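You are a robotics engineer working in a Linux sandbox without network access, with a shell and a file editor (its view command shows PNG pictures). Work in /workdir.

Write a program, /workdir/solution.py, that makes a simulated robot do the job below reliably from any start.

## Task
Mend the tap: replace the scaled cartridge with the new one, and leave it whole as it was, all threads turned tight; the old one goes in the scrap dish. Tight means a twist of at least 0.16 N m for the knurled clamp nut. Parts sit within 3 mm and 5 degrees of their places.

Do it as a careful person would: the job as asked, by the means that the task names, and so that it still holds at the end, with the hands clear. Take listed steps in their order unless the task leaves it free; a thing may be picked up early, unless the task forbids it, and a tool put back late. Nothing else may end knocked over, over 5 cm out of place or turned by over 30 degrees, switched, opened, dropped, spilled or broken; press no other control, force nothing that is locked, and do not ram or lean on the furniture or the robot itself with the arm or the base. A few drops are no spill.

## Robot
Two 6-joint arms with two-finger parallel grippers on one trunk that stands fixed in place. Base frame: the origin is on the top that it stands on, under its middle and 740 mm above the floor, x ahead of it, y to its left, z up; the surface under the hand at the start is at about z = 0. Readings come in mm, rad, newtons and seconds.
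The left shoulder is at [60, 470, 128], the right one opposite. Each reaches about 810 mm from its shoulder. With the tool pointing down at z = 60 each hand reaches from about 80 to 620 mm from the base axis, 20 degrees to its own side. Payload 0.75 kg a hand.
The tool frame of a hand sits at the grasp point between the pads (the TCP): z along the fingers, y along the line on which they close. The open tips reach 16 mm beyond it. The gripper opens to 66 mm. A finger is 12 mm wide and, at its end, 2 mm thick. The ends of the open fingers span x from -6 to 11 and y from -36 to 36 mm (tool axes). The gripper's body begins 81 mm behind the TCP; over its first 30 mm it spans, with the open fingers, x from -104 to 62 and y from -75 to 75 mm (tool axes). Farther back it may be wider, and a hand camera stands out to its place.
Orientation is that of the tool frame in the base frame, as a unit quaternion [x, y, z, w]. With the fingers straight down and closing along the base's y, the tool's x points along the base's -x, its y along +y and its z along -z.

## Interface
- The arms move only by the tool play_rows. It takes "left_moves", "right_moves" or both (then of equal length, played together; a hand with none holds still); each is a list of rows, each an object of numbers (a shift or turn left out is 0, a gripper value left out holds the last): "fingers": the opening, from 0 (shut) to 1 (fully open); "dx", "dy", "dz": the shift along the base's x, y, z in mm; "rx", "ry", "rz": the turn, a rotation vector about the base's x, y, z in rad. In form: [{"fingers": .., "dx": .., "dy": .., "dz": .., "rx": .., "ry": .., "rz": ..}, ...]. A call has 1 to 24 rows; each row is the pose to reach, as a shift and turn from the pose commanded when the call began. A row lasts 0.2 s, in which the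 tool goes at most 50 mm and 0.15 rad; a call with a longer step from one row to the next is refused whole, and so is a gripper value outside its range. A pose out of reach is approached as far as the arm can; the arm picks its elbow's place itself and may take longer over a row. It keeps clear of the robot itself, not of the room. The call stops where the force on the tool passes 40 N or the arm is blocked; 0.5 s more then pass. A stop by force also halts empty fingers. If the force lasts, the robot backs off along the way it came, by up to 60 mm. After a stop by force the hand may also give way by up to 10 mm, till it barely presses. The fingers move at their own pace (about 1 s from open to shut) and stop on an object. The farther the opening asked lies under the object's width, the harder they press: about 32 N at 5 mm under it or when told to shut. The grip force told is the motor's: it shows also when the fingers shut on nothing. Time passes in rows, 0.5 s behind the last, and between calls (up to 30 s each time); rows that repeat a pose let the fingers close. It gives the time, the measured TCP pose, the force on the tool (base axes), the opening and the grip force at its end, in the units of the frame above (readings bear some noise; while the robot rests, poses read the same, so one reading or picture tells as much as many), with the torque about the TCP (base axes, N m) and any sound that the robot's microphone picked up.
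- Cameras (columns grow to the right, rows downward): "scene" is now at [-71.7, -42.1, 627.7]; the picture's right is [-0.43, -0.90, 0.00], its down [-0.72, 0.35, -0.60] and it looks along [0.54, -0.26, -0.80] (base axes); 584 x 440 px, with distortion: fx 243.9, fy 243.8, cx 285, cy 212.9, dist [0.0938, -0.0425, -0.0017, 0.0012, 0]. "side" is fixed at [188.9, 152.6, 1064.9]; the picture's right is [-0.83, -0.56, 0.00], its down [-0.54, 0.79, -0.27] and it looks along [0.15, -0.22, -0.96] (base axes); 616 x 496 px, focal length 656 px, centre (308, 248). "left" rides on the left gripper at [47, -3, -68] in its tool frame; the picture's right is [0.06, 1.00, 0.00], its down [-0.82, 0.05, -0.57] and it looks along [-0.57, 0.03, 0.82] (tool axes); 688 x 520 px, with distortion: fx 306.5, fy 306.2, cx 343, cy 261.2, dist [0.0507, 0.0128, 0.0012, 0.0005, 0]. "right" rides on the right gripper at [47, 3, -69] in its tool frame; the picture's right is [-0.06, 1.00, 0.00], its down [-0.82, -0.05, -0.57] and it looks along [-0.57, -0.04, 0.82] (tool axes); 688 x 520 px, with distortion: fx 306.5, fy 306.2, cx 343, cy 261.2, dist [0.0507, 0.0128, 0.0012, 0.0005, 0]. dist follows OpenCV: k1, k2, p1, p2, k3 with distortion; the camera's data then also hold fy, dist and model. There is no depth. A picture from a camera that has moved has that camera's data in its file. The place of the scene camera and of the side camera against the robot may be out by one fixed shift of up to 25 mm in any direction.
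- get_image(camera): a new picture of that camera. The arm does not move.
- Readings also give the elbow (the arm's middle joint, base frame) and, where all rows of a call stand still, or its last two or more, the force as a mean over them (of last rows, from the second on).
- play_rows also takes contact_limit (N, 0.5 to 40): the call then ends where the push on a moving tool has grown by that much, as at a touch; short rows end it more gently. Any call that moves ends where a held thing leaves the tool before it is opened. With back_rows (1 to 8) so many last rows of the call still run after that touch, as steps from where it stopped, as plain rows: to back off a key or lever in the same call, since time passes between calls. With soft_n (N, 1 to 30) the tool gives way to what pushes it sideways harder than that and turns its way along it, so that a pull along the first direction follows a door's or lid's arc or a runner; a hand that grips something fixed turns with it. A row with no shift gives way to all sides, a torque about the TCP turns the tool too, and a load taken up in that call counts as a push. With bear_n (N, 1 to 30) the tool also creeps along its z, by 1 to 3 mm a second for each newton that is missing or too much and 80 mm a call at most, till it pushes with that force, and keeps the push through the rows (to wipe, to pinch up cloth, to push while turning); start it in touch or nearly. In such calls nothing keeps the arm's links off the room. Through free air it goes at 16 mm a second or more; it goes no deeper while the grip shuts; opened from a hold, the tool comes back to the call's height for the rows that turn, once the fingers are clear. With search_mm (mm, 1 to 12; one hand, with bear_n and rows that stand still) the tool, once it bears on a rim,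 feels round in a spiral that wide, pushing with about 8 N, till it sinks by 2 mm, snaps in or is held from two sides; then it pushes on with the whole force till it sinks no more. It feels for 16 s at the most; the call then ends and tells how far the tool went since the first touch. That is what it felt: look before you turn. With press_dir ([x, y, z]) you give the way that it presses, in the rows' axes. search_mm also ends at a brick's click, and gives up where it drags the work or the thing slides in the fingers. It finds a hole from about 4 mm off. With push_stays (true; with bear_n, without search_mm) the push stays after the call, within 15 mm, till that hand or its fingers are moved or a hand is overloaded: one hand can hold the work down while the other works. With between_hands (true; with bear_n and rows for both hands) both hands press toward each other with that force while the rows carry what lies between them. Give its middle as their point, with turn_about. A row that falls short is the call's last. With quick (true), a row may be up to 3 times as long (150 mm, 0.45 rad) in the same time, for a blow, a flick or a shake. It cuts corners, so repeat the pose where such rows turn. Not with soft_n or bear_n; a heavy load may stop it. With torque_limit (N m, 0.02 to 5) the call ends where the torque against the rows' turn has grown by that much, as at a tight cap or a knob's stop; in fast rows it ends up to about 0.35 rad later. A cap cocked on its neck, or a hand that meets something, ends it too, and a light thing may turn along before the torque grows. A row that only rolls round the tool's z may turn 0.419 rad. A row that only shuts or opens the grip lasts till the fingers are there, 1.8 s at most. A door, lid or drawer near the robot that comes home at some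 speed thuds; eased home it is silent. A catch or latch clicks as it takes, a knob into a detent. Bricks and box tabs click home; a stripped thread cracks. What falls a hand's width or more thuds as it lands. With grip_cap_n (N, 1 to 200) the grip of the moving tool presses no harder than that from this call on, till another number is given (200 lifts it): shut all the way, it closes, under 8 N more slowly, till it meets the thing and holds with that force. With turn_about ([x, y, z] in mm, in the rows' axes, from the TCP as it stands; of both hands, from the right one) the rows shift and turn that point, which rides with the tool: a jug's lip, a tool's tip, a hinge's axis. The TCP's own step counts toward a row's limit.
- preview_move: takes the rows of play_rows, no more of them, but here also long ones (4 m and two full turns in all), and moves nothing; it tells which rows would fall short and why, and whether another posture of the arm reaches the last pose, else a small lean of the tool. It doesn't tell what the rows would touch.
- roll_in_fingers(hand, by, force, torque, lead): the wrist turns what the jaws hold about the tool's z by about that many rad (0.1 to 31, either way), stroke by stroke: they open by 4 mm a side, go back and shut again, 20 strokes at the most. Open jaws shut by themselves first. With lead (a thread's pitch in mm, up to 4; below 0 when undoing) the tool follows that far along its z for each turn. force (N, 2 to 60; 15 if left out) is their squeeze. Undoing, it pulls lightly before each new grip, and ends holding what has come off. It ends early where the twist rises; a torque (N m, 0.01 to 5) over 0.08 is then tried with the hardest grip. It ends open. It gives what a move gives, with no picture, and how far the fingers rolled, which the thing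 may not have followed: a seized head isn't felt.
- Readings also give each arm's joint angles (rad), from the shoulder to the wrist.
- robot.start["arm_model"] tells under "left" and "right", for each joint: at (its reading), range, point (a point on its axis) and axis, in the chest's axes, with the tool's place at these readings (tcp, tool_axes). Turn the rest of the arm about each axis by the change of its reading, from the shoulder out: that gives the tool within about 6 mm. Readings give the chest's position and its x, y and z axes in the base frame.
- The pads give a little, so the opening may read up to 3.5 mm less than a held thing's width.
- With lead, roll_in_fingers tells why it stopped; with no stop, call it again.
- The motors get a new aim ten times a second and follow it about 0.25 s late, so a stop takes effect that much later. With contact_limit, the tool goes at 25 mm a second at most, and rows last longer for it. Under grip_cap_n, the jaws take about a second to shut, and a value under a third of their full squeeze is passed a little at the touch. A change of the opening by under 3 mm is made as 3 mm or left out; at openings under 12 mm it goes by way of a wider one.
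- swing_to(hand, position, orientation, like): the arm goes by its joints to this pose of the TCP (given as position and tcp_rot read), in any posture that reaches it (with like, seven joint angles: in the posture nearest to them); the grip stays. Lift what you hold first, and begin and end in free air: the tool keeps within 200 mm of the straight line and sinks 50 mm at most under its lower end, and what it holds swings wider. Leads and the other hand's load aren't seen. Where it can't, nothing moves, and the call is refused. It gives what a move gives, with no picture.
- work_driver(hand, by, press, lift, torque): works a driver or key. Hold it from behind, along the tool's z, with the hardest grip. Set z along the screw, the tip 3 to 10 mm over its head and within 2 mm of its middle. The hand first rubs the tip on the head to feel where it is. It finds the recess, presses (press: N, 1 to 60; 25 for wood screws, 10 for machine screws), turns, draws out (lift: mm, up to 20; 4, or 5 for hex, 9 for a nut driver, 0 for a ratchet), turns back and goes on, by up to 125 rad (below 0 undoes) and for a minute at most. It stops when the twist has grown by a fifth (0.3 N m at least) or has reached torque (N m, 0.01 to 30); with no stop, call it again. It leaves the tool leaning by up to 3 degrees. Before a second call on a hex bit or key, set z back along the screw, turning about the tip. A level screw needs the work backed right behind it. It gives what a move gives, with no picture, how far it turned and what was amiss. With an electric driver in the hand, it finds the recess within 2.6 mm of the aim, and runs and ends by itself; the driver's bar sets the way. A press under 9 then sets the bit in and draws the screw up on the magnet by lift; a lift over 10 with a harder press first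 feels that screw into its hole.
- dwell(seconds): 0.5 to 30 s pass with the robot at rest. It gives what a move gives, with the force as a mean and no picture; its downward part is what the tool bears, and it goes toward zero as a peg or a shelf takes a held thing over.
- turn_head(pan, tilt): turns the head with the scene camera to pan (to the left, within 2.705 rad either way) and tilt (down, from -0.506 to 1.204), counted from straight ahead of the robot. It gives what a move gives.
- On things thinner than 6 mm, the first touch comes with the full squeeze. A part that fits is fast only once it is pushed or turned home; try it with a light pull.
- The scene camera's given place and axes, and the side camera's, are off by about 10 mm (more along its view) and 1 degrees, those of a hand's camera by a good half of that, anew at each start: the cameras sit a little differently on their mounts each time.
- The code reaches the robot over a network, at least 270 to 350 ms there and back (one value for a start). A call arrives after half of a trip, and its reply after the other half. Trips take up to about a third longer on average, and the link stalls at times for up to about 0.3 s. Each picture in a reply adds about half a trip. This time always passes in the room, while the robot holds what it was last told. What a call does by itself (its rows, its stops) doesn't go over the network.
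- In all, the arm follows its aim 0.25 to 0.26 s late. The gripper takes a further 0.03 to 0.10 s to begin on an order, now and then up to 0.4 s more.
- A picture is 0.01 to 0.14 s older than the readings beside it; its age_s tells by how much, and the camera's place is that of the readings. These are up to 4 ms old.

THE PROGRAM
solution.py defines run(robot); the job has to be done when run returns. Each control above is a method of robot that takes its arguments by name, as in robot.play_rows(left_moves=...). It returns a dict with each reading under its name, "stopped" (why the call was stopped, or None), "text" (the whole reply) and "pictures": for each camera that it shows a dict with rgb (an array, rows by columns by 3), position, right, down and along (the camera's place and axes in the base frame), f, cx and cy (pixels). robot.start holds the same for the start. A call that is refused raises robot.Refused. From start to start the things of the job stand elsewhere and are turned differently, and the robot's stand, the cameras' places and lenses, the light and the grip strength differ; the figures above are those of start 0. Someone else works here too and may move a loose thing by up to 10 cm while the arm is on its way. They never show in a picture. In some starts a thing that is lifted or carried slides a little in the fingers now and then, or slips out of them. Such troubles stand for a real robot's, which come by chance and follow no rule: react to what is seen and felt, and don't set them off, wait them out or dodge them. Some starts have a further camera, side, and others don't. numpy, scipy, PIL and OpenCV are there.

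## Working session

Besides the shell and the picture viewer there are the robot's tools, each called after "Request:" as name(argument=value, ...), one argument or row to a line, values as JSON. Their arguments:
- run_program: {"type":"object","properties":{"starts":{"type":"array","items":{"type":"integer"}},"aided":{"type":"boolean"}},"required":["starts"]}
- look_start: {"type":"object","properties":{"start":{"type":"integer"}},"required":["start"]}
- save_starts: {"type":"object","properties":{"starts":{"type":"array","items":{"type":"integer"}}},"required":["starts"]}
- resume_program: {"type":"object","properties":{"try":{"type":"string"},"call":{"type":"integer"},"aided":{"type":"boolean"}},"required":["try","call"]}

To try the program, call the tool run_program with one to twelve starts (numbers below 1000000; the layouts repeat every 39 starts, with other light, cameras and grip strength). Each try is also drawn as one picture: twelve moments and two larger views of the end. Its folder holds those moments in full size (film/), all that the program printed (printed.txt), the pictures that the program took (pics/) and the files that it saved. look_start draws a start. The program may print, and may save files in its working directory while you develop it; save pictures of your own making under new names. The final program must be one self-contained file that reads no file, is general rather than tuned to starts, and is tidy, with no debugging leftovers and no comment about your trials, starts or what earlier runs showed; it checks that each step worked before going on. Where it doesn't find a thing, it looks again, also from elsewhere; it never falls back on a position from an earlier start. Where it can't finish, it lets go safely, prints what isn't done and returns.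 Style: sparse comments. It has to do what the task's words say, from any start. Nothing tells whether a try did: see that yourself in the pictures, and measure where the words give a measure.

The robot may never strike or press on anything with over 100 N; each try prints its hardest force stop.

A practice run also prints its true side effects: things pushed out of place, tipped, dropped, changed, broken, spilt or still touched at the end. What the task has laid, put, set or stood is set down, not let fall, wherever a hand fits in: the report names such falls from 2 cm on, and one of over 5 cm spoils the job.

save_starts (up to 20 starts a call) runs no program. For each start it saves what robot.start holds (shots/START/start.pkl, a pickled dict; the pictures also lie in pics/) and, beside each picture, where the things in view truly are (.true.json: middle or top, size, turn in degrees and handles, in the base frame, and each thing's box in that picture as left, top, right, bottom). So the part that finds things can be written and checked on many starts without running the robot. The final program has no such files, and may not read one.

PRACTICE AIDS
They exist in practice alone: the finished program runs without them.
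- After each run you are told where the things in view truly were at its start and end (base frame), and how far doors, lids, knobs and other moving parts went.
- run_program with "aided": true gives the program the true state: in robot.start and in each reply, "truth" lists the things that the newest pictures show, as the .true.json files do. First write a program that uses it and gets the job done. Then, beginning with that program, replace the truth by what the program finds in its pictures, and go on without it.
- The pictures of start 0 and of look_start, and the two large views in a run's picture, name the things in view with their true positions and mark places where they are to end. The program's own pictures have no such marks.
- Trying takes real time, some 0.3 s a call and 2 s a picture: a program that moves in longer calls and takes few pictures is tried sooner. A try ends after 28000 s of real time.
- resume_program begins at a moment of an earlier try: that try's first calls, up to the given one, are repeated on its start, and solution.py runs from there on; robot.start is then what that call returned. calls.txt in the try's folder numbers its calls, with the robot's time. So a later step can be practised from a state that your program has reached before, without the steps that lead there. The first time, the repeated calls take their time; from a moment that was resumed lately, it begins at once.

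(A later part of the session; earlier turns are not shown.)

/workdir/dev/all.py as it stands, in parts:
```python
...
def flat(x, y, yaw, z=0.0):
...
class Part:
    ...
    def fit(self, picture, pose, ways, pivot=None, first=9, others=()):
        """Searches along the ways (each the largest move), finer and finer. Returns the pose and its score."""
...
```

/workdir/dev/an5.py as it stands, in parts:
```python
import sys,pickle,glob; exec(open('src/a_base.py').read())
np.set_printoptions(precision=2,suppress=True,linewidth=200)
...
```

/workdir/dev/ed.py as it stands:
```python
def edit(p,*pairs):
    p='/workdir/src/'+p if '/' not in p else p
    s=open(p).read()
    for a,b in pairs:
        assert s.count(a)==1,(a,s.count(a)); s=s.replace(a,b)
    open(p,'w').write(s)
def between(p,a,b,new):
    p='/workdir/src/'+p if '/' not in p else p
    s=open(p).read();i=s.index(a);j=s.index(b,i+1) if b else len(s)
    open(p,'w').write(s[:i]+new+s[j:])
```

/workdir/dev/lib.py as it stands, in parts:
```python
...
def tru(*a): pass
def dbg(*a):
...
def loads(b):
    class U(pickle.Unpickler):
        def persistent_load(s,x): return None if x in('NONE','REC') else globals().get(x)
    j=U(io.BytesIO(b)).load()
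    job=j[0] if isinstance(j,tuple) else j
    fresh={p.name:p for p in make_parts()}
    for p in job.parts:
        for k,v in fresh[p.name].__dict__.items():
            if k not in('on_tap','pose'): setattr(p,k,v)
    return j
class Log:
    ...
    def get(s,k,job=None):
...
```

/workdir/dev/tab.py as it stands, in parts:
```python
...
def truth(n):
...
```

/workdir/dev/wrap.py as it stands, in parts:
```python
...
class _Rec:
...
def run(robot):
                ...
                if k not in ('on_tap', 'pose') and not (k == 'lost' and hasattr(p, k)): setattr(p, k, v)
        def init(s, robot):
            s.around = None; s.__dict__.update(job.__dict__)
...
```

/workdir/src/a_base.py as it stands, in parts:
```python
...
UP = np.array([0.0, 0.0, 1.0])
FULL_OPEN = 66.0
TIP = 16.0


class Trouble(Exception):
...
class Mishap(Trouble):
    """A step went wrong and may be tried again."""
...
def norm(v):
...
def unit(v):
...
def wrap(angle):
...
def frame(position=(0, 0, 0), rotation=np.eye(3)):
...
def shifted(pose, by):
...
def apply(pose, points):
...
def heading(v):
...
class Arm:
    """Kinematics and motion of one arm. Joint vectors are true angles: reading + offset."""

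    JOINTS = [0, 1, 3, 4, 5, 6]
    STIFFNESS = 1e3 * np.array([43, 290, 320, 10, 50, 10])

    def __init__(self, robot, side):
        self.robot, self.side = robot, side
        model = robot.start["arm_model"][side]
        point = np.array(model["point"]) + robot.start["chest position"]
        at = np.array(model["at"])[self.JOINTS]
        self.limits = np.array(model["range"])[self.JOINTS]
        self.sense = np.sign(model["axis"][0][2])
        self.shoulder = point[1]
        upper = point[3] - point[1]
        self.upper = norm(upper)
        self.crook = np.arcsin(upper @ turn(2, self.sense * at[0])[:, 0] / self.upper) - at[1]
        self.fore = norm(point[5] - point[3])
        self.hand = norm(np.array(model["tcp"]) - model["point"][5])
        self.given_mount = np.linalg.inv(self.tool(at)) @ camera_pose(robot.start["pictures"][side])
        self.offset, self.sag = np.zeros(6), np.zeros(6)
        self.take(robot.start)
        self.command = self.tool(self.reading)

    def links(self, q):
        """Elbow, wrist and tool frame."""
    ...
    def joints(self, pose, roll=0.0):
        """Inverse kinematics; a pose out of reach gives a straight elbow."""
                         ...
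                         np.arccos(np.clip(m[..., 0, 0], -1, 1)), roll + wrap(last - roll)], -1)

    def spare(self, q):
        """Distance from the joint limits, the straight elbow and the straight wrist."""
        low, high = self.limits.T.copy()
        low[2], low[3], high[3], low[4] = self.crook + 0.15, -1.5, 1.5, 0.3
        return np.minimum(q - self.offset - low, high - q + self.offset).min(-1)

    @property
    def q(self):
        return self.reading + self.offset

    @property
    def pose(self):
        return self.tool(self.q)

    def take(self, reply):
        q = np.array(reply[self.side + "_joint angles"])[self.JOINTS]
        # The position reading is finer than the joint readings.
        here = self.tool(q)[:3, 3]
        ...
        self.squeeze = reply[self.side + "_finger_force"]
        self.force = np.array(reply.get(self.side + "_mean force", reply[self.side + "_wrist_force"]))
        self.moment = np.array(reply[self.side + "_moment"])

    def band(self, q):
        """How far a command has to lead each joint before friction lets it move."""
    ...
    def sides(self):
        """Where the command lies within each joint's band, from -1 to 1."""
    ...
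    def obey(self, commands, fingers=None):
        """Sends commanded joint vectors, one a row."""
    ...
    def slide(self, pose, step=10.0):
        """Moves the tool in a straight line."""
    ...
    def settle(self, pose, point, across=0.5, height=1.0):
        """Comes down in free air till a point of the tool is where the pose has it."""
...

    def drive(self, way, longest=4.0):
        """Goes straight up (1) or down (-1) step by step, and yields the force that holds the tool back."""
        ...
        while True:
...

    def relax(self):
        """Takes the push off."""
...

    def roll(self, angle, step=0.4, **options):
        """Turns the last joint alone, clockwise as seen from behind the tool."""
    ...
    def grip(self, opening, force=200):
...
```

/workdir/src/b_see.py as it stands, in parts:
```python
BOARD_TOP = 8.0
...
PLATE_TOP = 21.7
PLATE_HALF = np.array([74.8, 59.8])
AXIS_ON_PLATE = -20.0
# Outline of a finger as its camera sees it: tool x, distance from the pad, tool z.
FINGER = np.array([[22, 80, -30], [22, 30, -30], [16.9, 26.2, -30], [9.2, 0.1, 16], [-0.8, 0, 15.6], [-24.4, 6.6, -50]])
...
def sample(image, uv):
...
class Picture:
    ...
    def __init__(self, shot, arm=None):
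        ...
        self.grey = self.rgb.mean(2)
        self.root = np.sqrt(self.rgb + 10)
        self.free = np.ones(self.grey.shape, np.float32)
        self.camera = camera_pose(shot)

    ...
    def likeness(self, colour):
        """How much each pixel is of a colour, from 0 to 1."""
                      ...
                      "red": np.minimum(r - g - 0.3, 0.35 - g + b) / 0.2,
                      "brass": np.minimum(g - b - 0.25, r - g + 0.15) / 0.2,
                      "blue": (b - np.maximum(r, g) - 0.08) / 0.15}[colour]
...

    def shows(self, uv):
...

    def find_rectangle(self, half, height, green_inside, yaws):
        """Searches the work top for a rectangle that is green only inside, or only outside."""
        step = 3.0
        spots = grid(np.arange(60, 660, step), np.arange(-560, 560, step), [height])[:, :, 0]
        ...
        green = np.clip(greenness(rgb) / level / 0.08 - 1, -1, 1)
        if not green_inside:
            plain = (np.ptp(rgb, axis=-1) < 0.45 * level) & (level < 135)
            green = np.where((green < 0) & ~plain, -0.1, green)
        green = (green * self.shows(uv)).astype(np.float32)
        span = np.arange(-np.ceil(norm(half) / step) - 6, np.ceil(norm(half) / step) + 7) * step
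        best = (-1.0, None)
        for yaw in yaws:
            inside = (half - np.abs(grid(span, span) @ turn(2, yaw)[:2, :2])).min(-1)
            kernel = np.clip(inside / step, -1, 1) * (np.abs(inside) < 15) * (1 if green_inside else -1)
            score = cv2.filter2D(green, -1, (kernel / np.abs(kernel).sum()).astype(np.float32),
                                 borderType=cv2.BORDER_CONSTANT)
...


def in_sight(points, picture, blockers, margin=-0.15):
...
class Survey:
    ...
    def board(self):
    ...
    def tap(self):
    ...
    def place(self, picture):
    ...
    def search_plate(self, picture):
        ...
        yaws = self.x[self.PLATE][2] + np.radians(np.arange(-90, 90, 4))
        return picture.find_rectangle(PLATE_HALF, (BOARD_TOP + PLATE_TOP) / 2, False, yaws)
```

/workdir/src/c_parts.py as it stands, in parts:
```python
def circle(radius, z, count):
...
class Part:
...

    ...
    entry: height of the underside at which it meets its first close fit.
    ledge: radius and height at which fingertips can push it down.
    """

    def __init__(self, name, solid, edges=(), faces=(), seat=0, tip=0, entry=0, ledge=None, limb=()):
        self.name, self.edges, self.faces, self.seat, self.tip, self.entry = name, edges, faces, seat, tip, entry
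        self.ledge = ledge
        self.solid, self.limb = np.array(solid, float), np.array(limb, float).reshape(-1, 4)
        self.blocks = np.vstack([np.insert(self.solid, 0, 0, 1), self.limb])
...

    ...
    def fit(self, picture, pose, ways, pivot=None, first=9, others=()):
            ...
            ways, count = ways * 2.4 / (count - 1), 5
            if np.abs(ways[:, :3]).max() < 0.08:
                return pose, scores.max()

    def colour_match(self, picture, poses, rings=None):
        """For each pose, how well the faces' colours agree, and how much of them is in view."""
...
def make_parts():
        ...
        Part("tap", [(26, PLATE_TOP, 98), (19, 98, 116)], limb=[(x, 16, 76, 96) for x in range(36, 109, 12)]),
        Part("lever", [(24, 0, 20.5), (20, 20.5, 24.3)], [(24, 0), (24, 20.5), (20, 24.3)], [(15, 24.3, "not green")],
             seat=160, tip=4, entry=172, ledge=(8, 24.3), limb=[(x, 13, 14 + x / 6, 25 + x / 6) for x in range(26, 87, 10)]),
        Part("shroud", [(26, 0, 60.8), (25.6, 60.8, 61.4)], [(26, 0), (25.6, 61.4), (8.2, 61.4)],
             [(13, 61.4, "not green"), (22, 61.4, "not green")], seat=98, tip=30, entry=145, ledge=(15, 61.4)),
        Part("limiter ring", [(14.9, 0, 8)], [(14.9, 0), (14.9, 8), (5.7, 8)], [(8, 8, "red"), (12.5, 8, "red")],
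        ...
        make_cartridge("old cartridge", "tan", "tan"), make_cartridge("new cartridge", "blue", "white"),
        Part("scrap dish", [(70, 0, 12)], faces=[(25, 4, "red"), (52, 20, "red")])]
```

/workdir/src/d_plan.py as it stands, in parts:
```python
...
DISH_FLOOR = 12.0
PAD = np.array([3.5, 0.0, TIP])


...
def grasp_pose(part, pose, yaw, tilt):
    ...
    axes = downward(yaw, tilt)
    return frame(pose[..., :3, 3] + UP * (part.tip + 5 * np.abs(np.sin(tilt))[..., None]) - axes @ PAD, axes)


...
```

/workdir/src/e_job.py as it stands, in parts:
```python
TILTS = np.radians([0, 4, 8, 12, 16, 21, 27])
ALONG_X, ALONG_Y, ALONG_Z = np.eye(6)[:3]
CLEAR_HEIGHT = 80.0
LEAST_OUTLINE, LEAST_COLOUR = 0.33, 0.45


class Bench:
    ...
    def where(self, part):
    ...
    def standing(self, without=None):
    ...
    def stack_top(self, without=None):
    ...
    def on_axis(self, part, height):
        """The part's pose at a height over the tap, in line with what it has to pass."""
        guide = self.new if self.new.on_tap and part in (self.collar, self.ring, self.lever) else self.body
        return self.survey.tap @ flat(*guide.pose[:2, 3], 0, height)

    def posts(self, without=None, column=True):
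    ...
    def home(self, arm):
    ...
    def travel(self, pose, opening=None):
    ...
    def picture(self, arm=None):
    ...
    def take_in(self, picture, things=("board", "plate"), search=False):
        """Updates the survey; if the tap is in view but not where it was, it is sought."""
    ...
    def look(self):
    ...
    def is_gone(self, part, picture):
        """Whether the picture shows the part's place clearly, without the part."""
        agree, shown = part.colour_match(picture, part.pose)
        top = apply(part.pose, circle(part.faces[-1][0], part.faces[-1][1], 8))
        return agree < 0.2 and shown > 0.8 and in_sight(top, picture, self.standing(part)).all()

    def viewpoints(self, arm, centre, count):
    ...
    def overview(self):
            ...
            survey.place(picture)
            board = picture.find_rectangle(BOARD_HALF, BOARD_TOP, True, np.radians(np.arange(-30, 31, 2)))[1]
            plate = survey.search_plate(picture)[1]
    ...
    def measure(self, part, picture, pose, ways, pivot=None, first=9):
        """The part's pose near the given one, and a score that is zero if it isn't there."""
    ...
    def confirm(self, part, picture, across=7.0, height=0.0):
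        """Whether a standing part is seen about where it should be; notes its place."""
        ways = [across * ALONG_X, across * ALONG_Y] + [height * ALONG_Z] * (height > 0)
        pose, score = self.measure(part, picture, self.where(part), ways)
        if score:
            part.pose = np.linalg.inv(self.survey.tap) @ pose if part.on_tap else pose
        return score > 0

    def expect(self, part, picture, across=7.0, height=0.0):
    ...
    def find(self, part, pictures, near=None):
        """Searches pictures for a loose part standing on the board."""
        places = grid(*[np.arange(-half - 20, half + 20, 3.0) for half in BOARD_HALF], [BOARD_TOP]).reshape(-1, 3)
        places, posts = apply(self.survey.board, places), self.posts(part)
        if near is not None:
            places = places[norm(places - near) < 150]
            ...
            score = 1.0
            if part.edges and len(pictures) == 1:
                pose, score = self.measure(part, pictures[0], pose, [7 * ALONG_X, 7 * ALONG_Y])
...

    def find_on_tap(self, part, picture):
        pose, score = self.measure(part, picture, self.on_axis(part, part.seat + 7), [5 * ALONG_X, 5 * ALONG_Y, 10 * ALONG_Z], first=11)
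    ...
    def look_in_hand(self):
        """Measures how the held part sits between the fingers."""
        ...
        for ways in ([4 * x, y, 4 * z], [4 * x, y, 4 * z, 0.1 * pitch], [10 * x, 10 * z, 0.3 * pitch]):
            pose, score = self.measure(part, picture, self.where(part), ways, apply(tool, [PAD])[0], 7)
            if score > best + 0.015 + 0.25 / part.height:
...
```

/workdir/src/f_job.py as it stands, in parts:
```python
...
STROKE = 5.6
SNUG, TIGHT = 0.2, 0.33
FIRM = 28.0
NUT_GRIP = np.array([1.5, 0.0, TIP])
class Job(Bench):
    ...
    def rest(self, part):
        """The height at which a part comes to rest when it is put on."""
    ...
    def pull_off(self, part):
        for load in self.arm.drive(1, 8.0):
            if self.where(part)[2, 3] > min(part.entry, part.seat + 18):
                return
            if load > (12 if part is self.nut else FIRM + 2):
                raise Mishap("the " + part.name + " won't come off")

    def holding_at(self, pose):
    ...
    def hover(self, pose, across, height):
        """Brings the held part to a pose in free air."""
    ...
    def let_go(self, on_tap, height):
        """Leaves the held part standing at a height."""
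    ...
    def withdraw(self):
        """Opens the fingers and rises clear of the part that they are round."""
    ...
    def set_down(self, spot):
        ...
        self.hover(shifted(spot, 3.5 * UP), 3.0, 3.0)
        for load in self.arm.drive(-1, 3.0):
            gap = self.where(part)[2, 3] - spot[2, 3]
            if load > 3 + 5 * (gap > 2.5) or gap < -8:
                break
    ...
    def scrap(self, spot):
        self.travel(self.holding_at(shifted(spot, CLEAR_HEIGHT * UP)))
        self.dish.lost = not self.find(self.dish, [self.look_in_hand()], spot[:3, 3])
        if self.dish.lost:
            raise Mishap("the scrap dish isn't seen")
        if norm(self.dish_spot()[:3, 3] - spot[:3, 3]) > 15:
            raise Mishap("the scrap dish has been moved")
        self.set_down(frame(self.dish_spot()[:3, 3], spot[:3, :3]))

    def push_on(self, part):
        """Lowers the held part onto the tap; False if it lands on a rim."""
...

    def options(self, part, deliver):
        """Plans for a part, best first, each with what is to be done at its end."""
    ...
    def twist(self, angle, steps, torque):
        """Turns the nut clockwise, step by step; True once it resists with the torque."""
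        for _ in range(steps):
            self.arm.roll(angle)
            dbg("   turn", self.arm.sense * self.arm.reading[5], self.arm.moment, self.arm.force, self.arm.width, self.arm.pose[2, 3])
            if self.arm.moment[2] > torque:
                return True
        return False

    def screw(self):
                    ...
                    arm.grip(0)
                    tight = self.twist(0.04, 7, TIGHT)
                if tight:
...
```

```bash
cd /workdir/dev && python3 - <<'E'
from ed import *
edit('a_base.py',
('TIP = 16.0\n','TIP = 16.0\nPAD = np.array([3.5, 0.0, TIP])\n'),
('STIFFNESS = 1e3 * np.array([43, 290, 320, 10, 50, 10])','STIFFNESS = 1e3 * np.array([43, 200, 190, 10, 37, 10])'),
('''        self.offset, self.sag = np.zeros(6), np.zeros(6)
''','''        self.offset, self.sag, self.heard = np.zeros(6), np.zeros(6), ""
'''),
('''        self.force = np.array(reply.get(self.side + "_mean force", reply[self.side + "_wrist_force"]))
        self.moment = np.array(reply[self.side + "_moment"])
''','''        self.force = np.array(reply[self.side + "_wrist_force"])
        self.moment = np.array(reply[self.side + "_moment"])
        self.heard += str(reply.get("heard", ""))

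    def resistance(self, way):
        """The force against going up (1) or down (-1): the mean of what elbow and shoulder tell, less friction."""
        _, wrist, tool = self.links(self.reading)
        out = unit((wrist - self.shoulder) * (1, 1, 0))
        by_shoulder = np.cross(wrist - self.shoulder, self.force) @ np.cross(out, UP) / ((tool[:3, 3] - self.shoulder) @ out)
        return -way * (self.force[2] + by_shoulder) / 2 - 2
'''),
('''    def take(self, reply):''','''    @property
    def tips(self):
        return apply(self.pose, [PAD])[0]

    def take(self, reply):'''))
between('a_base.py','    def drive(self','    def relax','''    def drive(self, way, longest=4.0, aim=None):
        """Goes straight up (1) or down (-1) step by step. Yields how far it is held back, and by what force."""
        line, side = shifted(self.pose, -self.pose[2, 3] * UP), self.sides()
        aim = self.tips if aim is None else aim
        lag, step, trim = 0.0, min(4.0, longest), np.zeros(6)
        while True:
            height = self.pose[2, 3]
            path = self.joints(shifted(line, np.outer(height + way * step * np.array([0, 0.5, 1, 1]), UP)), self.q[5])
            side = np.where(np.abs(path[2] - path[0]) > 1e-4 * step, np.sign(path[2] - path[0]), side)
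            # The lag is taken up by bending each joint as an upright force does, so nothing pushes sideways.
            jac = (apply(self.tool(self.q + 1e-4 * np.eye(6)), [PAD])[:, 0] - self.tips).T / 1e-4
            bend = jac[2] / self.STIFFNESS
            lead = self.band(self.q) * side + way * lag * bend / (jac[2] @ bend) + trim
            self.obey(path[1:] - self.offset + self.sag + lead)
            went, miss = way * (self.pose[2, 3] - height), (aim - self.tips)[:2]
            lag = max(0.0, lag + step - went)
            step = min(2 * step, longest) if lag < 3 else 7.0 if went < 1.5 else 3.0
            trim[[0, 4]] += np.linalg.lstsq(jac[:2, [0, 4]], 0.7 * unit(miss) * max(norm(miss) - 0.4, 0), rcond=None)[0]
            trim = np.clip(trim, -0.025, 0.025) * (0.9, 0, 0, 0, 1, 0)
            dbg("      drive lag", lag, "res", self.resistance(way), "went", went, "miss", miss, "z", self.pose[2, 3], "F", self.force, self.width, self.heard)
            yield lag, self.resistance(way)

''')
edit('d_plan.py',('PAD = np.array([3.5, 0.0, TIP])\n',''),
('''    return frame(pose[..., :3, 3] + UP * (part.tip + 5 * np.abs(np.sin(tilt))[..., None]) - axes @ PAD, axes)''',
 '''    return frame(pose[..., :3, 3] + pose[..., :3, 2] * (part.tip + 5 * np.abs(np.sin(tilt))[..., None]) - axes @ PAD, axes)'''))
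edit('b_see.py',
('''        self.root = np.sqrt(self.rgb + 10)
''','''        self.root = np.sqrt(self.rgb + 10)
        self.glare = np.clip((rgb.min(2) - 170) / 40, 0, 1)
'''),
('''"brass": np.minimum(g - b - 0.25, r - g + 0.15) / 0.2,''','''"brass": np.maximum(np.minimum(g - b - 0.25, r - g + 0.15) / 0.2, 0.8 * self.glare),'''),
('''    def find_rectangle(self, half, height, green_inside, yaws):
        """Searches the work top for a rectangle that is green only inside, or only outside."""
''','''    def find_rectangle(self, half, height, colour, yaws):
        """Searches the work top for a green, red or dark rectangle. Returns a score, and its place and yaw."""
'''),
('''        if not green_inside:
            plain = (np.ptp(rgb, axis=-1) < 0.45 * level) & (level < 135)
            green = np.where((green < 0) & ~plain, -0.1, green)
        green = (green * self.shows(uv)).astype(np.float32)
''','''        plain = (np.ptp(rgb, axis=-1) < 0.45 * level) & (level < 135)
        alike = {"green": green, "dark": np.where((green < 0) & ~plain, 0.1, -green),
                 "red": 2 * sample(self.likeness("red"), uv) - 1}[colour]
        alike = (alike * self.shows(uv)).astype(np.float32)
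'''),
('''(np.abs(inside) < 15) * (1 if green_inside else -1)
            score = cv2.filter2D(green, -1,''','''(np.abs(inside) < 15)
            score = cv2.filter2D(alike, -1,'''),
('''(BOARD_TOP + PLATE_TOP) / 2, False, yaws)''','''(BOARD_TOP + PLATE_TOP) / 2, "dark", yaws)'''),
('''AXIS_ON_PLATE = -20.0
''','''DISH_HALF = np.array([55.0, 55.0])
AXIS_ON_PLATE = -20.0
'''))
edit('e_job.py',('BOARD_TOP, True, np.radians','BOARD_TOP, "green", np.radians'))
E
python3 - <<'E'
import sys; sys.path.insert(0,'/workdir/dev')
from lib import *
for run in('020_start6','020_start2'):
    G=Log(run);out=[]
    for k in list(range(1,18))+[52,55,57,58,59,64,81]:
        j,p=G.get(k)
        if k<18: j=G.get(18)[0];j.survey.place(p) if not p.arm else None
        if k<18 and p.arm:
            p.arm={a.side:a for a in j.arms}[p.arm.side];j.survey.place(p)
        t=time.time();s,pl=p.find_rectangle(DISH_HALF,26,'red',np.radians(np.arange(0,90,6)))
        out.append('%d: %.2f %s'%(k,s,np.r_[pl[:2],np.degrees(pl[2])].round().astype(int).tolist()))
    print(run,' | '.join(out),time.time()-t)
E
```

```text
020_start6 1: 0.83 [279, -284, 0] | 2: 0.40 [282, -290, 0] | 3: 0.28 [339, -257, 0] | 4: 0.70 [282, -290, 0] | 5: 0.73 [279, -287, 0] | 6: 0.69 [282, -299, 0] | 7: 0.28 [588, -116, 48] | 8: 0.26 [300, 124, 42] | 9: 0.26 [276, 118, 42] | 10: 0.27 [549, -101, 54] | 11: 0.33 [345, 121, 24] | 12: 0.31 [210, 43, 66] | 13: 0.69 [282, -287, 0] | 14: 0.32 [564, -11, 30] | 15: 0.69 [282, -278, 0] | 16: 0.37 [285, -272, 12] | 17: 0.32 [282, -281, 0] | 52: 0.54 [282, -284, 0] | 55: 0.20 [447, -221, 60] | 57: 0.58 [279, -284, 0] | 58: 0.75 [282, -284, 0] | 59: 0.25 [531, -98, 0] | 64: 0.25 [366, -2, 84] | 81: 0.44 [276, -272, 0] 0.07985401153564453
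020_start2 1: 0.86 [273, -281, 0] | 2: 0.27 [204, 217, 54] | 3: 0.28 [297, 268, 0] | 4: 0.27 [270, 175, 0] | 5: 0.64 [276, -278, 84] | 6: 0.29 [333, 346, 78] | 7: 0.27 [423, 214, 78] | 8: 0.30 [528, 178, 42] | 9: 0.27 [543, 142, 36] | 10: 0.43 [276, -284, 0] | 11: 0.27 [294, -104, 0] | 12: 0.36 [273, -251, 84] | 13: 0.35 [276, -290, 0] | 14: 0.53 [273, -293, 0] | 15: 0.26 [462, -59, 0] | 16: 0.30 [510, 193, 30] | 17: 0.27 [285, 277, 30] | 52: 0.32 [504, 133, 78] | 55: 0.40 [276, -281, 0] | 57: 0.25 [498, -89, 18] | 58: 0.20 [549, -233, 54] | 59: 0.25 [597, -221, 48] | 64: 0.25 [468, -26, 12] | 81: 0.42 [276, -263, 0] 0.08052635192871094
```

```bash
cd /workdir/dev && python3 - <<'E'
from ed import *
edit('b_see.py',('''"red": 2 * sample(self.likeness("red"), uv) - 1}''','''"red": 1.5 * sample(self.likeness("red"), uv) - 0.5}'''))
edit('c_parts.py',
('''    ledge: radius and height at which fingertips can push it down.
''','''    ledge: radius and height at which fingertips can push it down; snaps: it is heard going home.
'''),
('''entry=0, ledge=None, limb=()):''','''entry=0, ledge=None, snaps=False, limb=()):'''),
('''        self.ledge = ledge
''','''        self.ledge, self.snaps = ledge, snaps
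'''),
('''if np.abs(ways[:, :3]).max() < 0.08:''','''if np.abs(ways * (1, 1, 1, 30, 30, 30)).max() < 0.08:'''),
('''seat=160, tip=4, entry=172, ledge=(8, 24.3), limb=''','''seat=160, tip=4, entry=172, ledge=(8, 24.3), snaps=True,
             limb='''),
('''seat=98, tip=30, entry=145, ledge=(15, 61.4)),''','''
             seat=98, tip=30, entry=145, ledge=(15, 61.4), snaps=True),'''),
('(52, 20, "red")','(45, 6, "red")'))
s=open('/workdir/src/c_parts.py').read().replace('"not green")], \n','"not green")],\n');open('/workdir/src/c_parts.py','w').write(s)
edit('e_job.py',
('ALONG_X, ALONG_Y, ALONG_Z = np.eye(6)[:3]','ALONG_X, ALONG_Y, ALONG_Z, ABOUT_X, ABOUT_Y = np.eye(6)[:5]'),
('''        guide = self.new if self.new.on_tap and part in (self.collar, self.ring, self.lever) else self.body
        return self.survey.tap @ flat(*guide.pose[:2, 3], 0, height)
''','''        guide = (self.new if self.new.on_tap and part in (self.collar, self.ring, self.lever) else self.body).pose
        return self.survey.tap @ flat(*(guide[:2, 3] + guide[:2, 2] * (min(height, part.entry) - guide[2, 3])), 0, height)
'''),
('''        """Whether the picture shows the part's place clearly, without the part."""
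        agree, shown = part.colour_match(picture, part.pose)
        top = apply(part.pose, circle(part.faces[-1][0], part.faces[-1][1], 8))
        return agree < 0.2 and shown > 0.8 and in_sight(top, picture, self.standing(part)).all()
''','''        """Whether the picture shows bare board where the part should be."""
        bare, shown = part.colour_match(picture, part.pose, [(radius, z, "green") for radius, z, _ in part.faces])
        return bare > 0.8 and shown > 0.8
'''),
('''        ways = [across * ALONG_X, across * ALONG_Y] + [height * ALONG_Z] * (height > 0)
        pose, score = self.measure(part, picture, self.where(part), ways)
''','''        ways = [across * ALONG_X, across * ALONG_Y]
        if part.on_tap and part in (self.old, self.new):
            ways = [0.16 * ABOUT_X, 0.16 * ABOUT_Y]
        ways += [height * ALONG_Z] * (height > 0)
        pose, score = self.measure(part, picture, self.where(part), ways, apply(self.survey.tap, [NECK])[0])
'''),
('''CLEAR_HEIGHT = 80.0
''','''CLEAR_HEIGHT = 80.0
# A loose cartridge rocks about this point of the tap.
NECK = np.array([0.0, 0.0, 107.0])
'''),
('''        """Searches pictures for a loose part standing on the board."""
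''','''        """Searches pictures for a loose part standing on the board."""
        if part is self.dish:
            return self.find_dish(pictures)
'''),
('''            if part.edges and len(pictures) == 1:''','''            if len(pictures) == 1:'''),
('''    def find_on_tap(self''','''    def find_dish(self, pictures):
        found = [picture.find_rectangle(DISH_HALF, 26, "red", np.radians(np.arange(0, 90, 6))) for picture in pictures]
        best = np.argmax([score for score, _ in found])
        pose = flat(*found[best][1], BOARD_TOP)
        seen = found[best][0] > 0.22 and self.dish.colour_match(pictures[best], pose)[0] > LEAST_COLOUR
        dbg("  find dish", found[best], self.dish.colour_match(pictures[best], pose))
        if seen:
            self.dish.pose, self.dish.lost = pose, False
        return seen

    def find_on_tap(self'''),
('''apply(tool, [PAD])[0], 7)''','''self.arm.tips, 7)'''))
E
grep -n "PAD\]" ../src/*.py
```

```text
../src/a_base.py:157:        return apply(self.pose, [PAD])[0]
../src/a_base.py:281:            jac = (apply(self.tool(self.q + 1e-4 * np.eye(6)), [PAD])[:, 0] - self.tips).T / 1e-4
../src/f_job.py:152:        rise = self.clear_height(part, part.on_tap) - apply(arm.pose, [PAD])[0, 2]
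../src/f_job.py:248:            if load > FIRM or apply(arm.pose, [PAD])[0, 2] < part.seat + height - 4:
```

```bash
cd /workdir/dev && python3 - <<'E'
from ed import *
edit('a_base.py',
('''        while True:
            height = self.pose[2, 3]
''','''        while lag < 100:
            height = self.pose[2, 3]
'''),
('step = min(2 * step, longest) if lag < 3 else 7.0 if went < 1.5 else 3.0','step = min(2 * step, longest) if lag < 3 else min(7.0, 2 * longest) if went < 1.5 else 3.0'))
edit('e_job.py',
('''# A loose cartridge rocks about this point of the tap.
NECK = np.array([0.0, 0.0, 107.0])
''',''),
('''CLEAR_HEIGHT = 80.0
''','''ROCKING = [0.18 * ABOUT_X, 0.18 * ABOUT_Y]
CLEAR_HEIGHT = 80.0
'''),
('''        ways = [across * ALONG_X, across * ALONG_Y]
        if part.on_tap and part in (self.old, self.new):
            ways = [0.16 * ABOUT_X, 0.16 * ABOUT_Y]
        ways += [height * ALONG_Z] * (height > 0)
        pose, score = self.measure(part, picture, self.where(part), ways, apply(self.survey.tap, [NECK])[0])
''','''        pose, ways = self.where(part), [across * ALONG_X, across * ALONG_Y]
        if part.on_tap and part in (self.old, self.new):
            pose, ways = self.on_axis(part, pose[2, 3]), ROCKING
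        pose, score = self.measure(part, picture, pose, ways + [height * ALONG_Z] * (height > 0))
'''))
edit('f_job.py',
('SNUG, TIGHT = 0.2, 0.33\nFIRM = 28.0','SNUG, TIGHT = 0.2, 0.35\nFIRM, FIRMEST = 25.0, 30.0'),
('''        for load in self.arm.drive(1, 8.0):
            if self.where(part)[2, 3] > min(part.entry, part.seat + 18):
                return
            if load > (12 if part is self.nut else FIRM + 2):
                raise Mishap("the " + part.name + " won't come off")
''','''        for _, force in self.arm.drive(1, 8.0):
            if force > (10 if part is self.nut else FIRMEST):
                break
            if self.where(part)[2, 3] > min(part.entry, part.seat + 18):
                return
        raise Mishap("the " + part.name + " won't come off")
'''),
('apply(arm.pose, [PAD])[0, 2]\n        arm.slide','arm.tips[2]\n        arm.slide'),
('''        for load in self.arm.drive(-1, 3.0):
            gap = self.where(part)[2, 3] - spot[2, 3]
            if load > 3 + 5 * (gap > 2.5) or gap < -8:''','''        for lag, _ in self.arm.drive(-1, 3.0):
            gap = self.where(part)[2, 3] - spot[2, 3]
            if lag > 2.8 + 6 * (gap > 2.5) or gap < -8:'''),
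('''        self.dish.lost = not self.find(self.dish, [self.look_in_hand()], spot[:3, 3])''','''        self.dish.lost = not self.find_dish([self.look_in_hand()])'''),
('''spot[:3, 3]) > 15:
            raise Mishap("the scrap dish has''','''spot[:3, 3]) > 20:
            raise Mishap("the scrap dish has'''),
('''        for _ in range(steps):
            self.arm.roll(angle)
            dbg("   turn", self.arm.sense * self.arm.reading[5], self.arm.moment, self.arm.force, self.arm.width, self.arm.pose[2, 3])
            if self.arm.moment[2] > torque:
                return True
        return False
''','''        for _ in range(steps):
            if self.arm.moment[2] < torque:
                self.arm.roll(angle)
                dbg("   turn", self.arm.sense * self.arm.reading[5], self.arm.moment, self.arm.force, self.arm.width, self.arm.pose[2, 3])
        return self.arm.moment[2] >= torque
'''),
('self.twist(0.04, 7, TIGHT)','self.twist(0.025, 12, TIGHT)'))
between('f_job.py','    def push_on(self','    def options(self','''    def push_on(self, part, aim):
        """Lowers the held part onto the tap; False if it lands on a rim."""
        arm, sliding = self.arm, 0.0
        for _, force in arm.drive(-1, 8.0 if part is self.shroud else 4.0, apply(self.holding_at(aim), [PAD])[0]):
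            height = self.where(part)[2, 3]
            if height > part.entry - 2.5:
                if force > 7:
                    return False
            elif force > FIRM or height < part.seat - 3 or "snap" in arm.heard:
                break
            elif part.snaps or part.ledge and height > self.rest(part) + 1.2:
                sliding = max(force, 0.0)
            elif force > sliding + 5:
                break
        return True

    def fit_on(self, _):
        arm, part = self.arm, self.held
        self.travel(self.holding_at(self.on_axis(part, self.stack_top() + 10)))
        self.look_in_hand()
        self.hover(self.on_axis(part, self.stack_top() + 10), 2.0, 6.0)
        arm.heard = ""
        for aside in np.vstack([np.zeros((2, 3)), circle(1.0, 0, 5), circle(2.0, 0, 8)]):
            if self.where(part)[2, 3] > part.entry + 20:
                self.hover(self.on_axis(part, part.entry + 10), 1.5, 4.0)
                self.look_in_hand()
            aim = shifted(self.on_axis(part, part.entry + 4), aside)
            self.hover(aim, 0.4, 2.5)
            if self.push_on(part, aim):
                self.let_go(True, max(self.where(part)[2, 3], self.rest(part)))
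                return self.check_seat(part)
            arm.relax()
            arm.slide(shifted(arm.pose, (part.entry + 12 - self.where(part)[2, 3]) * UP))
            self.look_in_hand()
        raise Mishap("the " + part.name + " won't go on")

    def check_seat(self, part):
        """Makes sure that a part sits in its place, pushing it down if it isn't home."""
        for pushes in range(3):
            picture = self.look()
            self.expect(part, picture, 4.0, 8.0)
            tru(part, self.body, self.new)
            proud = part.pose[2, 3] - self.rest(part)
            home = "snap" in self.arm.heard if part.snaps else proud < 1.8
            if home or not part.ledge or pushes == 2:
                break
            self.push_down(part)
        if proud > 2.5 or part is self.lever and abs(heading(part.pose[:3, 0])) > 0.06:
            raise Mishap("the " + part.name + " isn't in its place")
        part.pose = flat(*part.pose[:2, 3], 0, self.rest(part))
        self.confirm(part, picture, 2.0)
        self.find_stem(picture)

    def push_down(self, part):
        """Pushes a part to its seat with the fingertips."""
        arm, (radius, height) = self.arm, part.ledge
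        axes, self.around = arm.pose[:3, :3], part
        arm.grip(2 * radius - 1)
        arm.settle(frame(apply(self.where(part), [(height + 6) * UP])[0] - axes @ PAD, axes), PAD, 0.5, 2.5)
        for _, force in arm.drive(-1, aim=self.on_axis(part, part.seat + height)[:3, 3]):
            if force > FIRMEST or arm.tips[2] < part.seat + height - 4 or "snap" in arm.heard:
                break
        arm.relax()
        arm.slide(shifted(arm.pose, 6 * UP))
        part.pose[2, 3] = (part.pose[2, 3] + part.seat) / 2
        self.withdraw()

    def find_stem(self, picture):
        """Notes how the new cartridge leans, since the parts above it go over its stem."""
        pose, score = self.new.fit(picture, self.on_axis(self.new, self.new.seat), ROCKING, others=self.standing(self.new))
        dbg("   stem", score, np.degrees(pose[:2, 2]))
        if score > LEAST_OUTLINE:
            self.new.pose = np.linalg.inv(self.survey.tap) @ pose

''')
s=open('/workdir/dev/wrap.py').read()
s=s.replace("        def init(s, robot):","        for a in job.arms: a.heard = getattr(a, 'heard', '')\n        def init(s, robot):")
open('/workdir/dev/wrap.py','w').write(s)
s=open('/workdir/dev/lib.py').read()
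s=s.replace("    fresh={p.name","    for a in job.arms: a.heard=getattr(a,'heard','')\n    fresh={p.name")
open('/workdir/dev/lib.py','w').write(s)
E
python3 - <<'E'
import sys; sys.path.insert(0,'/workdir/dev')
import lib
from lib import *
lib.VERBOSE=True
G=Log('020_start2')
for k,nm in((49,'old'),(50,'old'),(51,'old'),(52,'old'),(61,'new'),(62,'new'),(64,'new'),(68,'new'),(73,'new'),(80,0),(88,0),(95,0),(100,0),(106,0)):
    j,p=G.get(k);j.take_in(p);T=p.truth.get('scaled cartridge' if nm=='old' else 'new cartridge');print(k,T['tilt'],T['foot_top_z'],T['centre'])
    if nm: j.confirm(getattr(j,nm),p,4,8)
    else: j.find_stem(p)
for run,k in(('020_start2',55),('020_start6',52),('020_start6',57),('020_start6',60)):
    j,p=Log(run).get(k);print(j.find_dish([p]))
lib.VERBOSE=False
for run in('020_start2','020_start6'):
  G=Log(run)
  for k in range(18,G.n+1):
    j,p=G.get(k)
    for part,pose in j.standing(j.held):
        if not part.on_tap:
            b,s=part.colour_match(p,part.pose,[(r,z,'green') for r,z,_ in part.faces]);a=part.colour_match(p,part.pose)[0]
            if s>.8 and (b>.4 or a<.3): print(run,k,part.name,round(b,2),round(a,2))
E
```

```text
   look 54 54 [316.51  36.1 ] 55.3 [-0.64 -0.03 -0.12 -0.59 -0.1  -0.05]
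49 0 [98.0, 172.0] [319.0, 33.0, 135.0]
   measure old cartridge outline 0.56 colour 0.99 [0.   0.   0.75] tilt [ 0.51 -0.48] spin 0.0 at [316.51  36.1   98.75]
   look 40 40 [316.6   35.91] 55.23 [-0.1   0.05  0.07 -0.1   0.16 -0.07]
50 0 [98.0, 172.0] [319.0, 33.0, 135.0]
   measure old cartridge outline 0.51 colour 0.97 [ 0.    0.   -0.56] tilt [1.29 1.29] spin 0.0 at [316.6   35.91  97.44]
   look 49 49 [316.79  37.2 ] 55.27 [-0.05 -0.75 -0.32 -0.16  0.14 -0.13]
51 6 [106.0, 183.0] [321.0, 38.0, 145.0]
   measure old cartridge outline 0.54 colour 0.98 [ 0.    0.   -0.07] tilt [3.05 4.49] spin 0.0 at [316.79  37.2  107.97]
   look 51 51 [316.82  37.33] 55.24 [-0.01 -0.02 -0.01  0.02  0.01  0.03]
52 6 [106.0, 183.0] [321.0, 38.0, 145.0]
   measure old cartridge outline 0.57 colour 0.97 [ 0.    0.   -0.65] tilt [2.91 4.15] spin 0.0 at [316.82  37.33 108.53]
   look 51 51 [316.32  37.01] 55.23 [-0.25 -0.2  -0.13 -0.28 -0.02 -0.05]
61 4 [105.0, 182.0] [317.0, 32.0, 144.0]
   measure new cartridge outline 0.63 colour 0.74 [0.   0.   1.31] tilt [-2.96 -3.62] spin 0.0 at [316.32  37.01 107.47]
   look 56 56 [316.18  36.94] 55.22 [-0.26 -0.24 -0.21 -0.26 -0.13 -0.03]
62 10 [102.0, 182.0] [315.0, 30.0, 142.0]
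   measure new cartridge outline 0.65 colour 0.73 [0.   0.   8.83] tilt [-6.32 -6.68] spin 0.0 at [316.18  36.94 106.83]
   look 57 60 [316.26  38.51] 55.24 [ 0.06 -0.2  -0.35  0.25 -0.32  0.13]
64 10 [102.0, 182.0] [315.0, 30.0, 142.0]
   measure new cartridge outline 0.65 colour 0.79 [0.   0.   0.39] tilt [-5.68 -7.  ] spin 0.0 at [316.26  38.51 102.49]
   look 49 49 [315.6   38.78] 54.79 [-0.54 -0.24 -0.12 -0.24  0.05  0.27]
68 5 [98.0, 175.0] [316.0, 35.0, 136.0]
   measure new cartridge outline 0.7 colour 0.73 [ 0.    0.   -0.57] tilt [-3.33  1.58] spin 0.0 at [315.6   38.78  97.43]
   look 59 59 [315.72  38.46] 54.85 [-0.37 -0.28 -0.07 -0.22  0.19  0.16]
73 5 [98.0, 175.0] [316.0, 36.0, 136.0]
   measure new cartridge outline 0.72 colour 0.73 [0.   0.   0.56] tilt [-2.78  3.25] spin 0.0 at [315.72  38.46  98.56]
   look 58 58 [315.66  38.84] 54.73 [-0.21 -0.28 -0.22  0.07 -0.06  0.21]
80 4 [97.0, 174.0] [317.0, 36.0, 136.0]
   stem 0.68 [-0.93  3.03]
   look 40 40 [315.73  38.8 ] 54.81 [-0.32 -0.56 -0.37 -0.13 -0.07  0.14]
88 2 [98.0, 173.0] [317.0, 35.0, 136.0]
   stem 0.55 [0.33 7.97]
   look 47 47 [315.36  38.69] 54.5 [ 0.23 -0.11 -0.08  0.44 -0.    0.15]
95 0 [98.0, 173.0] [317.0, 34.0, 135.0]
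   stem 0.72 [-0.2  0.2]
   look 45 45 [315.45  38.89] 54.4 [ 0.1  -0.02  0.11  0.46  0.2   0.27]
100 1 [98.0, 173.0] [317.0, 34.0, 135.0]
   stem 0.65 [-0.58  0.75]
   look 63 63 [315.19  38.75] 54.5 [-0.25 -0.38 -0.28 -0.36 -0.06 -0.08]
106 1 [98.0, 173.0] [317.0, 34.0, 135.0]
   stem 0.67 [-0.33  0.56]
  find dish (np.float32(0.27550983), array([ 276., -281.,    0.])) (np.float64(0.9285714626312255), np.float64(0.5833333333333334))
True
  find dish (np.float32(0.39168328), array([ 282., -284.,    0.])) (np.float64(0.75), np.float64(1.0))
True
  find dish (np.float32(0.4238722), array([ 279., -284.,    0.])) (np.float64(0.7083333134651184), np.float64(1.0))
True
  find dish (np.float32(0.09795759), array([ 555.  , -242.  ,    0.63])) (np.float64(0.0), np.float64(0.375))
False
020_start2 55 limiter ring 0.0 0.0
020_start2 81 clamp nut 0.61 0.39
020_start2 82 clamp nut 0.6 0.36
020_start6 35 scrap dish 0.0 0.25
020_start6 36 scrap dish 0.0 0.29
```

```bash
cd /workdir && ls && wc -l src/*.py dev/*.py && cat dev/build.sh && cat dev/wrap.py
```

```text
__pycache__
dev
pics
runs
shots
solution.py
src
start0
   303 src/a_base.py
   276 src/b_see.py
   146 src/c_parts.py
    79 src/d_plan.py
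   282 src/e_job.py
   452 src/f_job.py
  1538 dev/all.py
    19 dev/an1.py
    12 dev/an2.py
    24 dev/an3.py
    36 dev/an4.py
    19 dev/an5.py
    20 dev/an6.py
    63 dev/base.py
    35 dev/circ.py
    18 dev/circ2.py
    16 dev/col.py
    48 dev/e1.py
    10 dev/ed.py
    16 dev/ih.py
    29 dev/kin.py
    18 dev/lag.py
    26 dev/lag2.py
    29 dev/lag3.py
    82 dev/lib.py
     8 dev/mkck.py
    15 dev/mont.py
    27 dev/stiff.py
     9 dev/stiff2.py
    11 dev/stiff3.py
    28 dev/stiff4.py
    16 dev/stiff5.py
    14 dev/stiff6.py
    11 dev/t1.py
    31 dev/t2.py
    35 dev/t3.py
    27 dev/t4.py
    20 dev/t5.py
    19 dev/t6.py
    12 dev/t7.py
    16 dev/t8.py
    20 dev/t9.py
    15 dev/tab.py
    13 dev/v.py
    70 dev/vis0.py
    73 dev/wrap.py
    21 dev/x1.py
    17 dev/x2.py
    24 dev/x3.py
  4148 total
#!/bin/bash
# build.sh [checkpoint] [experiment.py]  -> dev build of solution.py
cd /workdir
cat src/*.py dev/wrap.py > solution.py
echo "RESUME = '${1:+/workdir/$1}'" >> solution.py
[ -n "$2" ] && cat $2 >> solution.py
python3 -m py_compile solution.py && wc -l solution.py


import pickle as _pk, time as _tm, traceback as _tb, os as _os, io as _io
class _Rec:
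    def __init__(s, robot):
        s._r = robot; s.start = robot.start; s.Refused = robot.Refused; s.log = []; s.t = robot.start.get('t', 0); s.npic = 0; s.truth = {}; s.now = {}; s.n0 = 0; s.job = None; s.pics = []
        s._tr(robot.start)
    def _tr(s, r):
        if r.get('truth'): s.now = {t['name']: t for t in r['truth'] if 'centre' in t}
    def __getattr__(s, name):
        def f(**k):
            r = getattr(s._r, name)(**k); s._tr(r); s.t = r.get('t', s.t)
            d = dict(r)
            if r.get('pictures'):
                s.npic += 1
                d['pictures'] = {c: {a: (cv2.imencode('.png', b)[1] if a == 'rgb' else b) for a, b in p.items()} for c, p in r['pictures'].items()}
                d['state'] = _dumps(s.job)
            s.log.append((name, k, d))
            return r
        return f
def _dumps(o):
    class P(_pk.Pickler):
        def persistent_id(s, x):
            if isinstance(x, _Rec): return 'REC'
            if isinstance(x, Picture): return 'NONE'
            if isinstance(x, type) and globals().get(x.__name__) is x and x.__name__ in ('Job', 'Arm', 'Survey', 'Part'): return x.__name__
    b = _io.BytesIO(); P(b).dump(o); return b.getvalue()
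def _loads(b):
    class U(_pk.Unpickler):
        def persistent_load(s, x): return None if x == 'NONE' else globals().get(x)
    return U(_io.BytesIO(b)).load()
def dbg(*a):
    print(f'{REC.n0 + len(REC.log):4d} p{REC.npic:<3d}', *[np.round(x, 2) if isinstance(x, (float, np.floating)) else x for x in a])
TN = {'tap': 'mixer tap body', 'lever': 'tap lever', 'shroud': 'chrome shroud', 'limiter ring': 'heat limiter ring', 'clamp nut': 'knurled clamp nut', 'old cartridge': 'scaled cartridge'}
def tru(*parts):
    for p in parts:
        t = REC.now.get(TN.get(p.name, p.name))
        if t:
            c = np.array(t['centre'][:2]); a = np.radians(t['yaw'])
            c = c + {'tap': 32.5, 'lever': 36}.get(p.name, 0) * np.array([np.cos(a), np.sin(a)])
            dbg('      T', p.name, c.round(1), 'z', t['foot_top_z'], 'yaw', t['yaw'], 'tilt', t['tilt'])
_steps = Job.steps
def _wrapped(job):
    REC.job = job
    def mk(i, name, step):
        def f():
            dbg('==', i, name, 't', round(REC.t), 'real', round(_tm.time() - T0))
            open(f'ck{i:02d}_{REC.n0 + len(REC.log)}.pkl', 'wb').write(_dumps((job, REC.n0 + len(REC.log), i, REC.truth)))
            return step()
        return f
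    return [(name, mk(i, name, step)) for i, (name, step) in enumerate(_steps(job))][FIRST:LAST]
Job.steps = _wrapped
_run = run
FIRST, LAST = 0, None
def run(robot):
    np.set_printoptions(precision=2, suppress=True, linewidth=200)
    global REC, T0, FIRST
    REC = _Rec(robot); T0 = _tm.time()
    if robot.start.get('t', 0) > 0 and RESUME:
        got = _loads(open(RESUME, 'rb').read())
        job, REC.n0, FIRST, REC.truth = (_loads(got[1]), got[2], got[3], {}) if got[0] == 'state' else got
        fresh = {p.name: p for p in make_parts()}
        for p in job.parts:
            for k, v in fresh[p.name].__dict__.items():
                if k not in ('on_tap', 'pose') and not (k == 'lost' and hasattr(p, k)): setattr(p, k, v)
        for a in job.arms: a.heard = getattr(a, 'heard', '')
        def init(s, robot):
            s.around = None; s.__dict__.update(job.__dict__)
        Job.__init__ = init
    try: _run(REC)
    except Exception: print(_tb.format_exc())
    print('real', round(_tm.time() - T0), 'cpu', round(_tm.process_time()), 'calls', len(REC.log), 'pics', REC.npic, 't', round(REC.t))
    _pk.dump((robot.start, REC.log), open('log.pkl', 'wb'))
```

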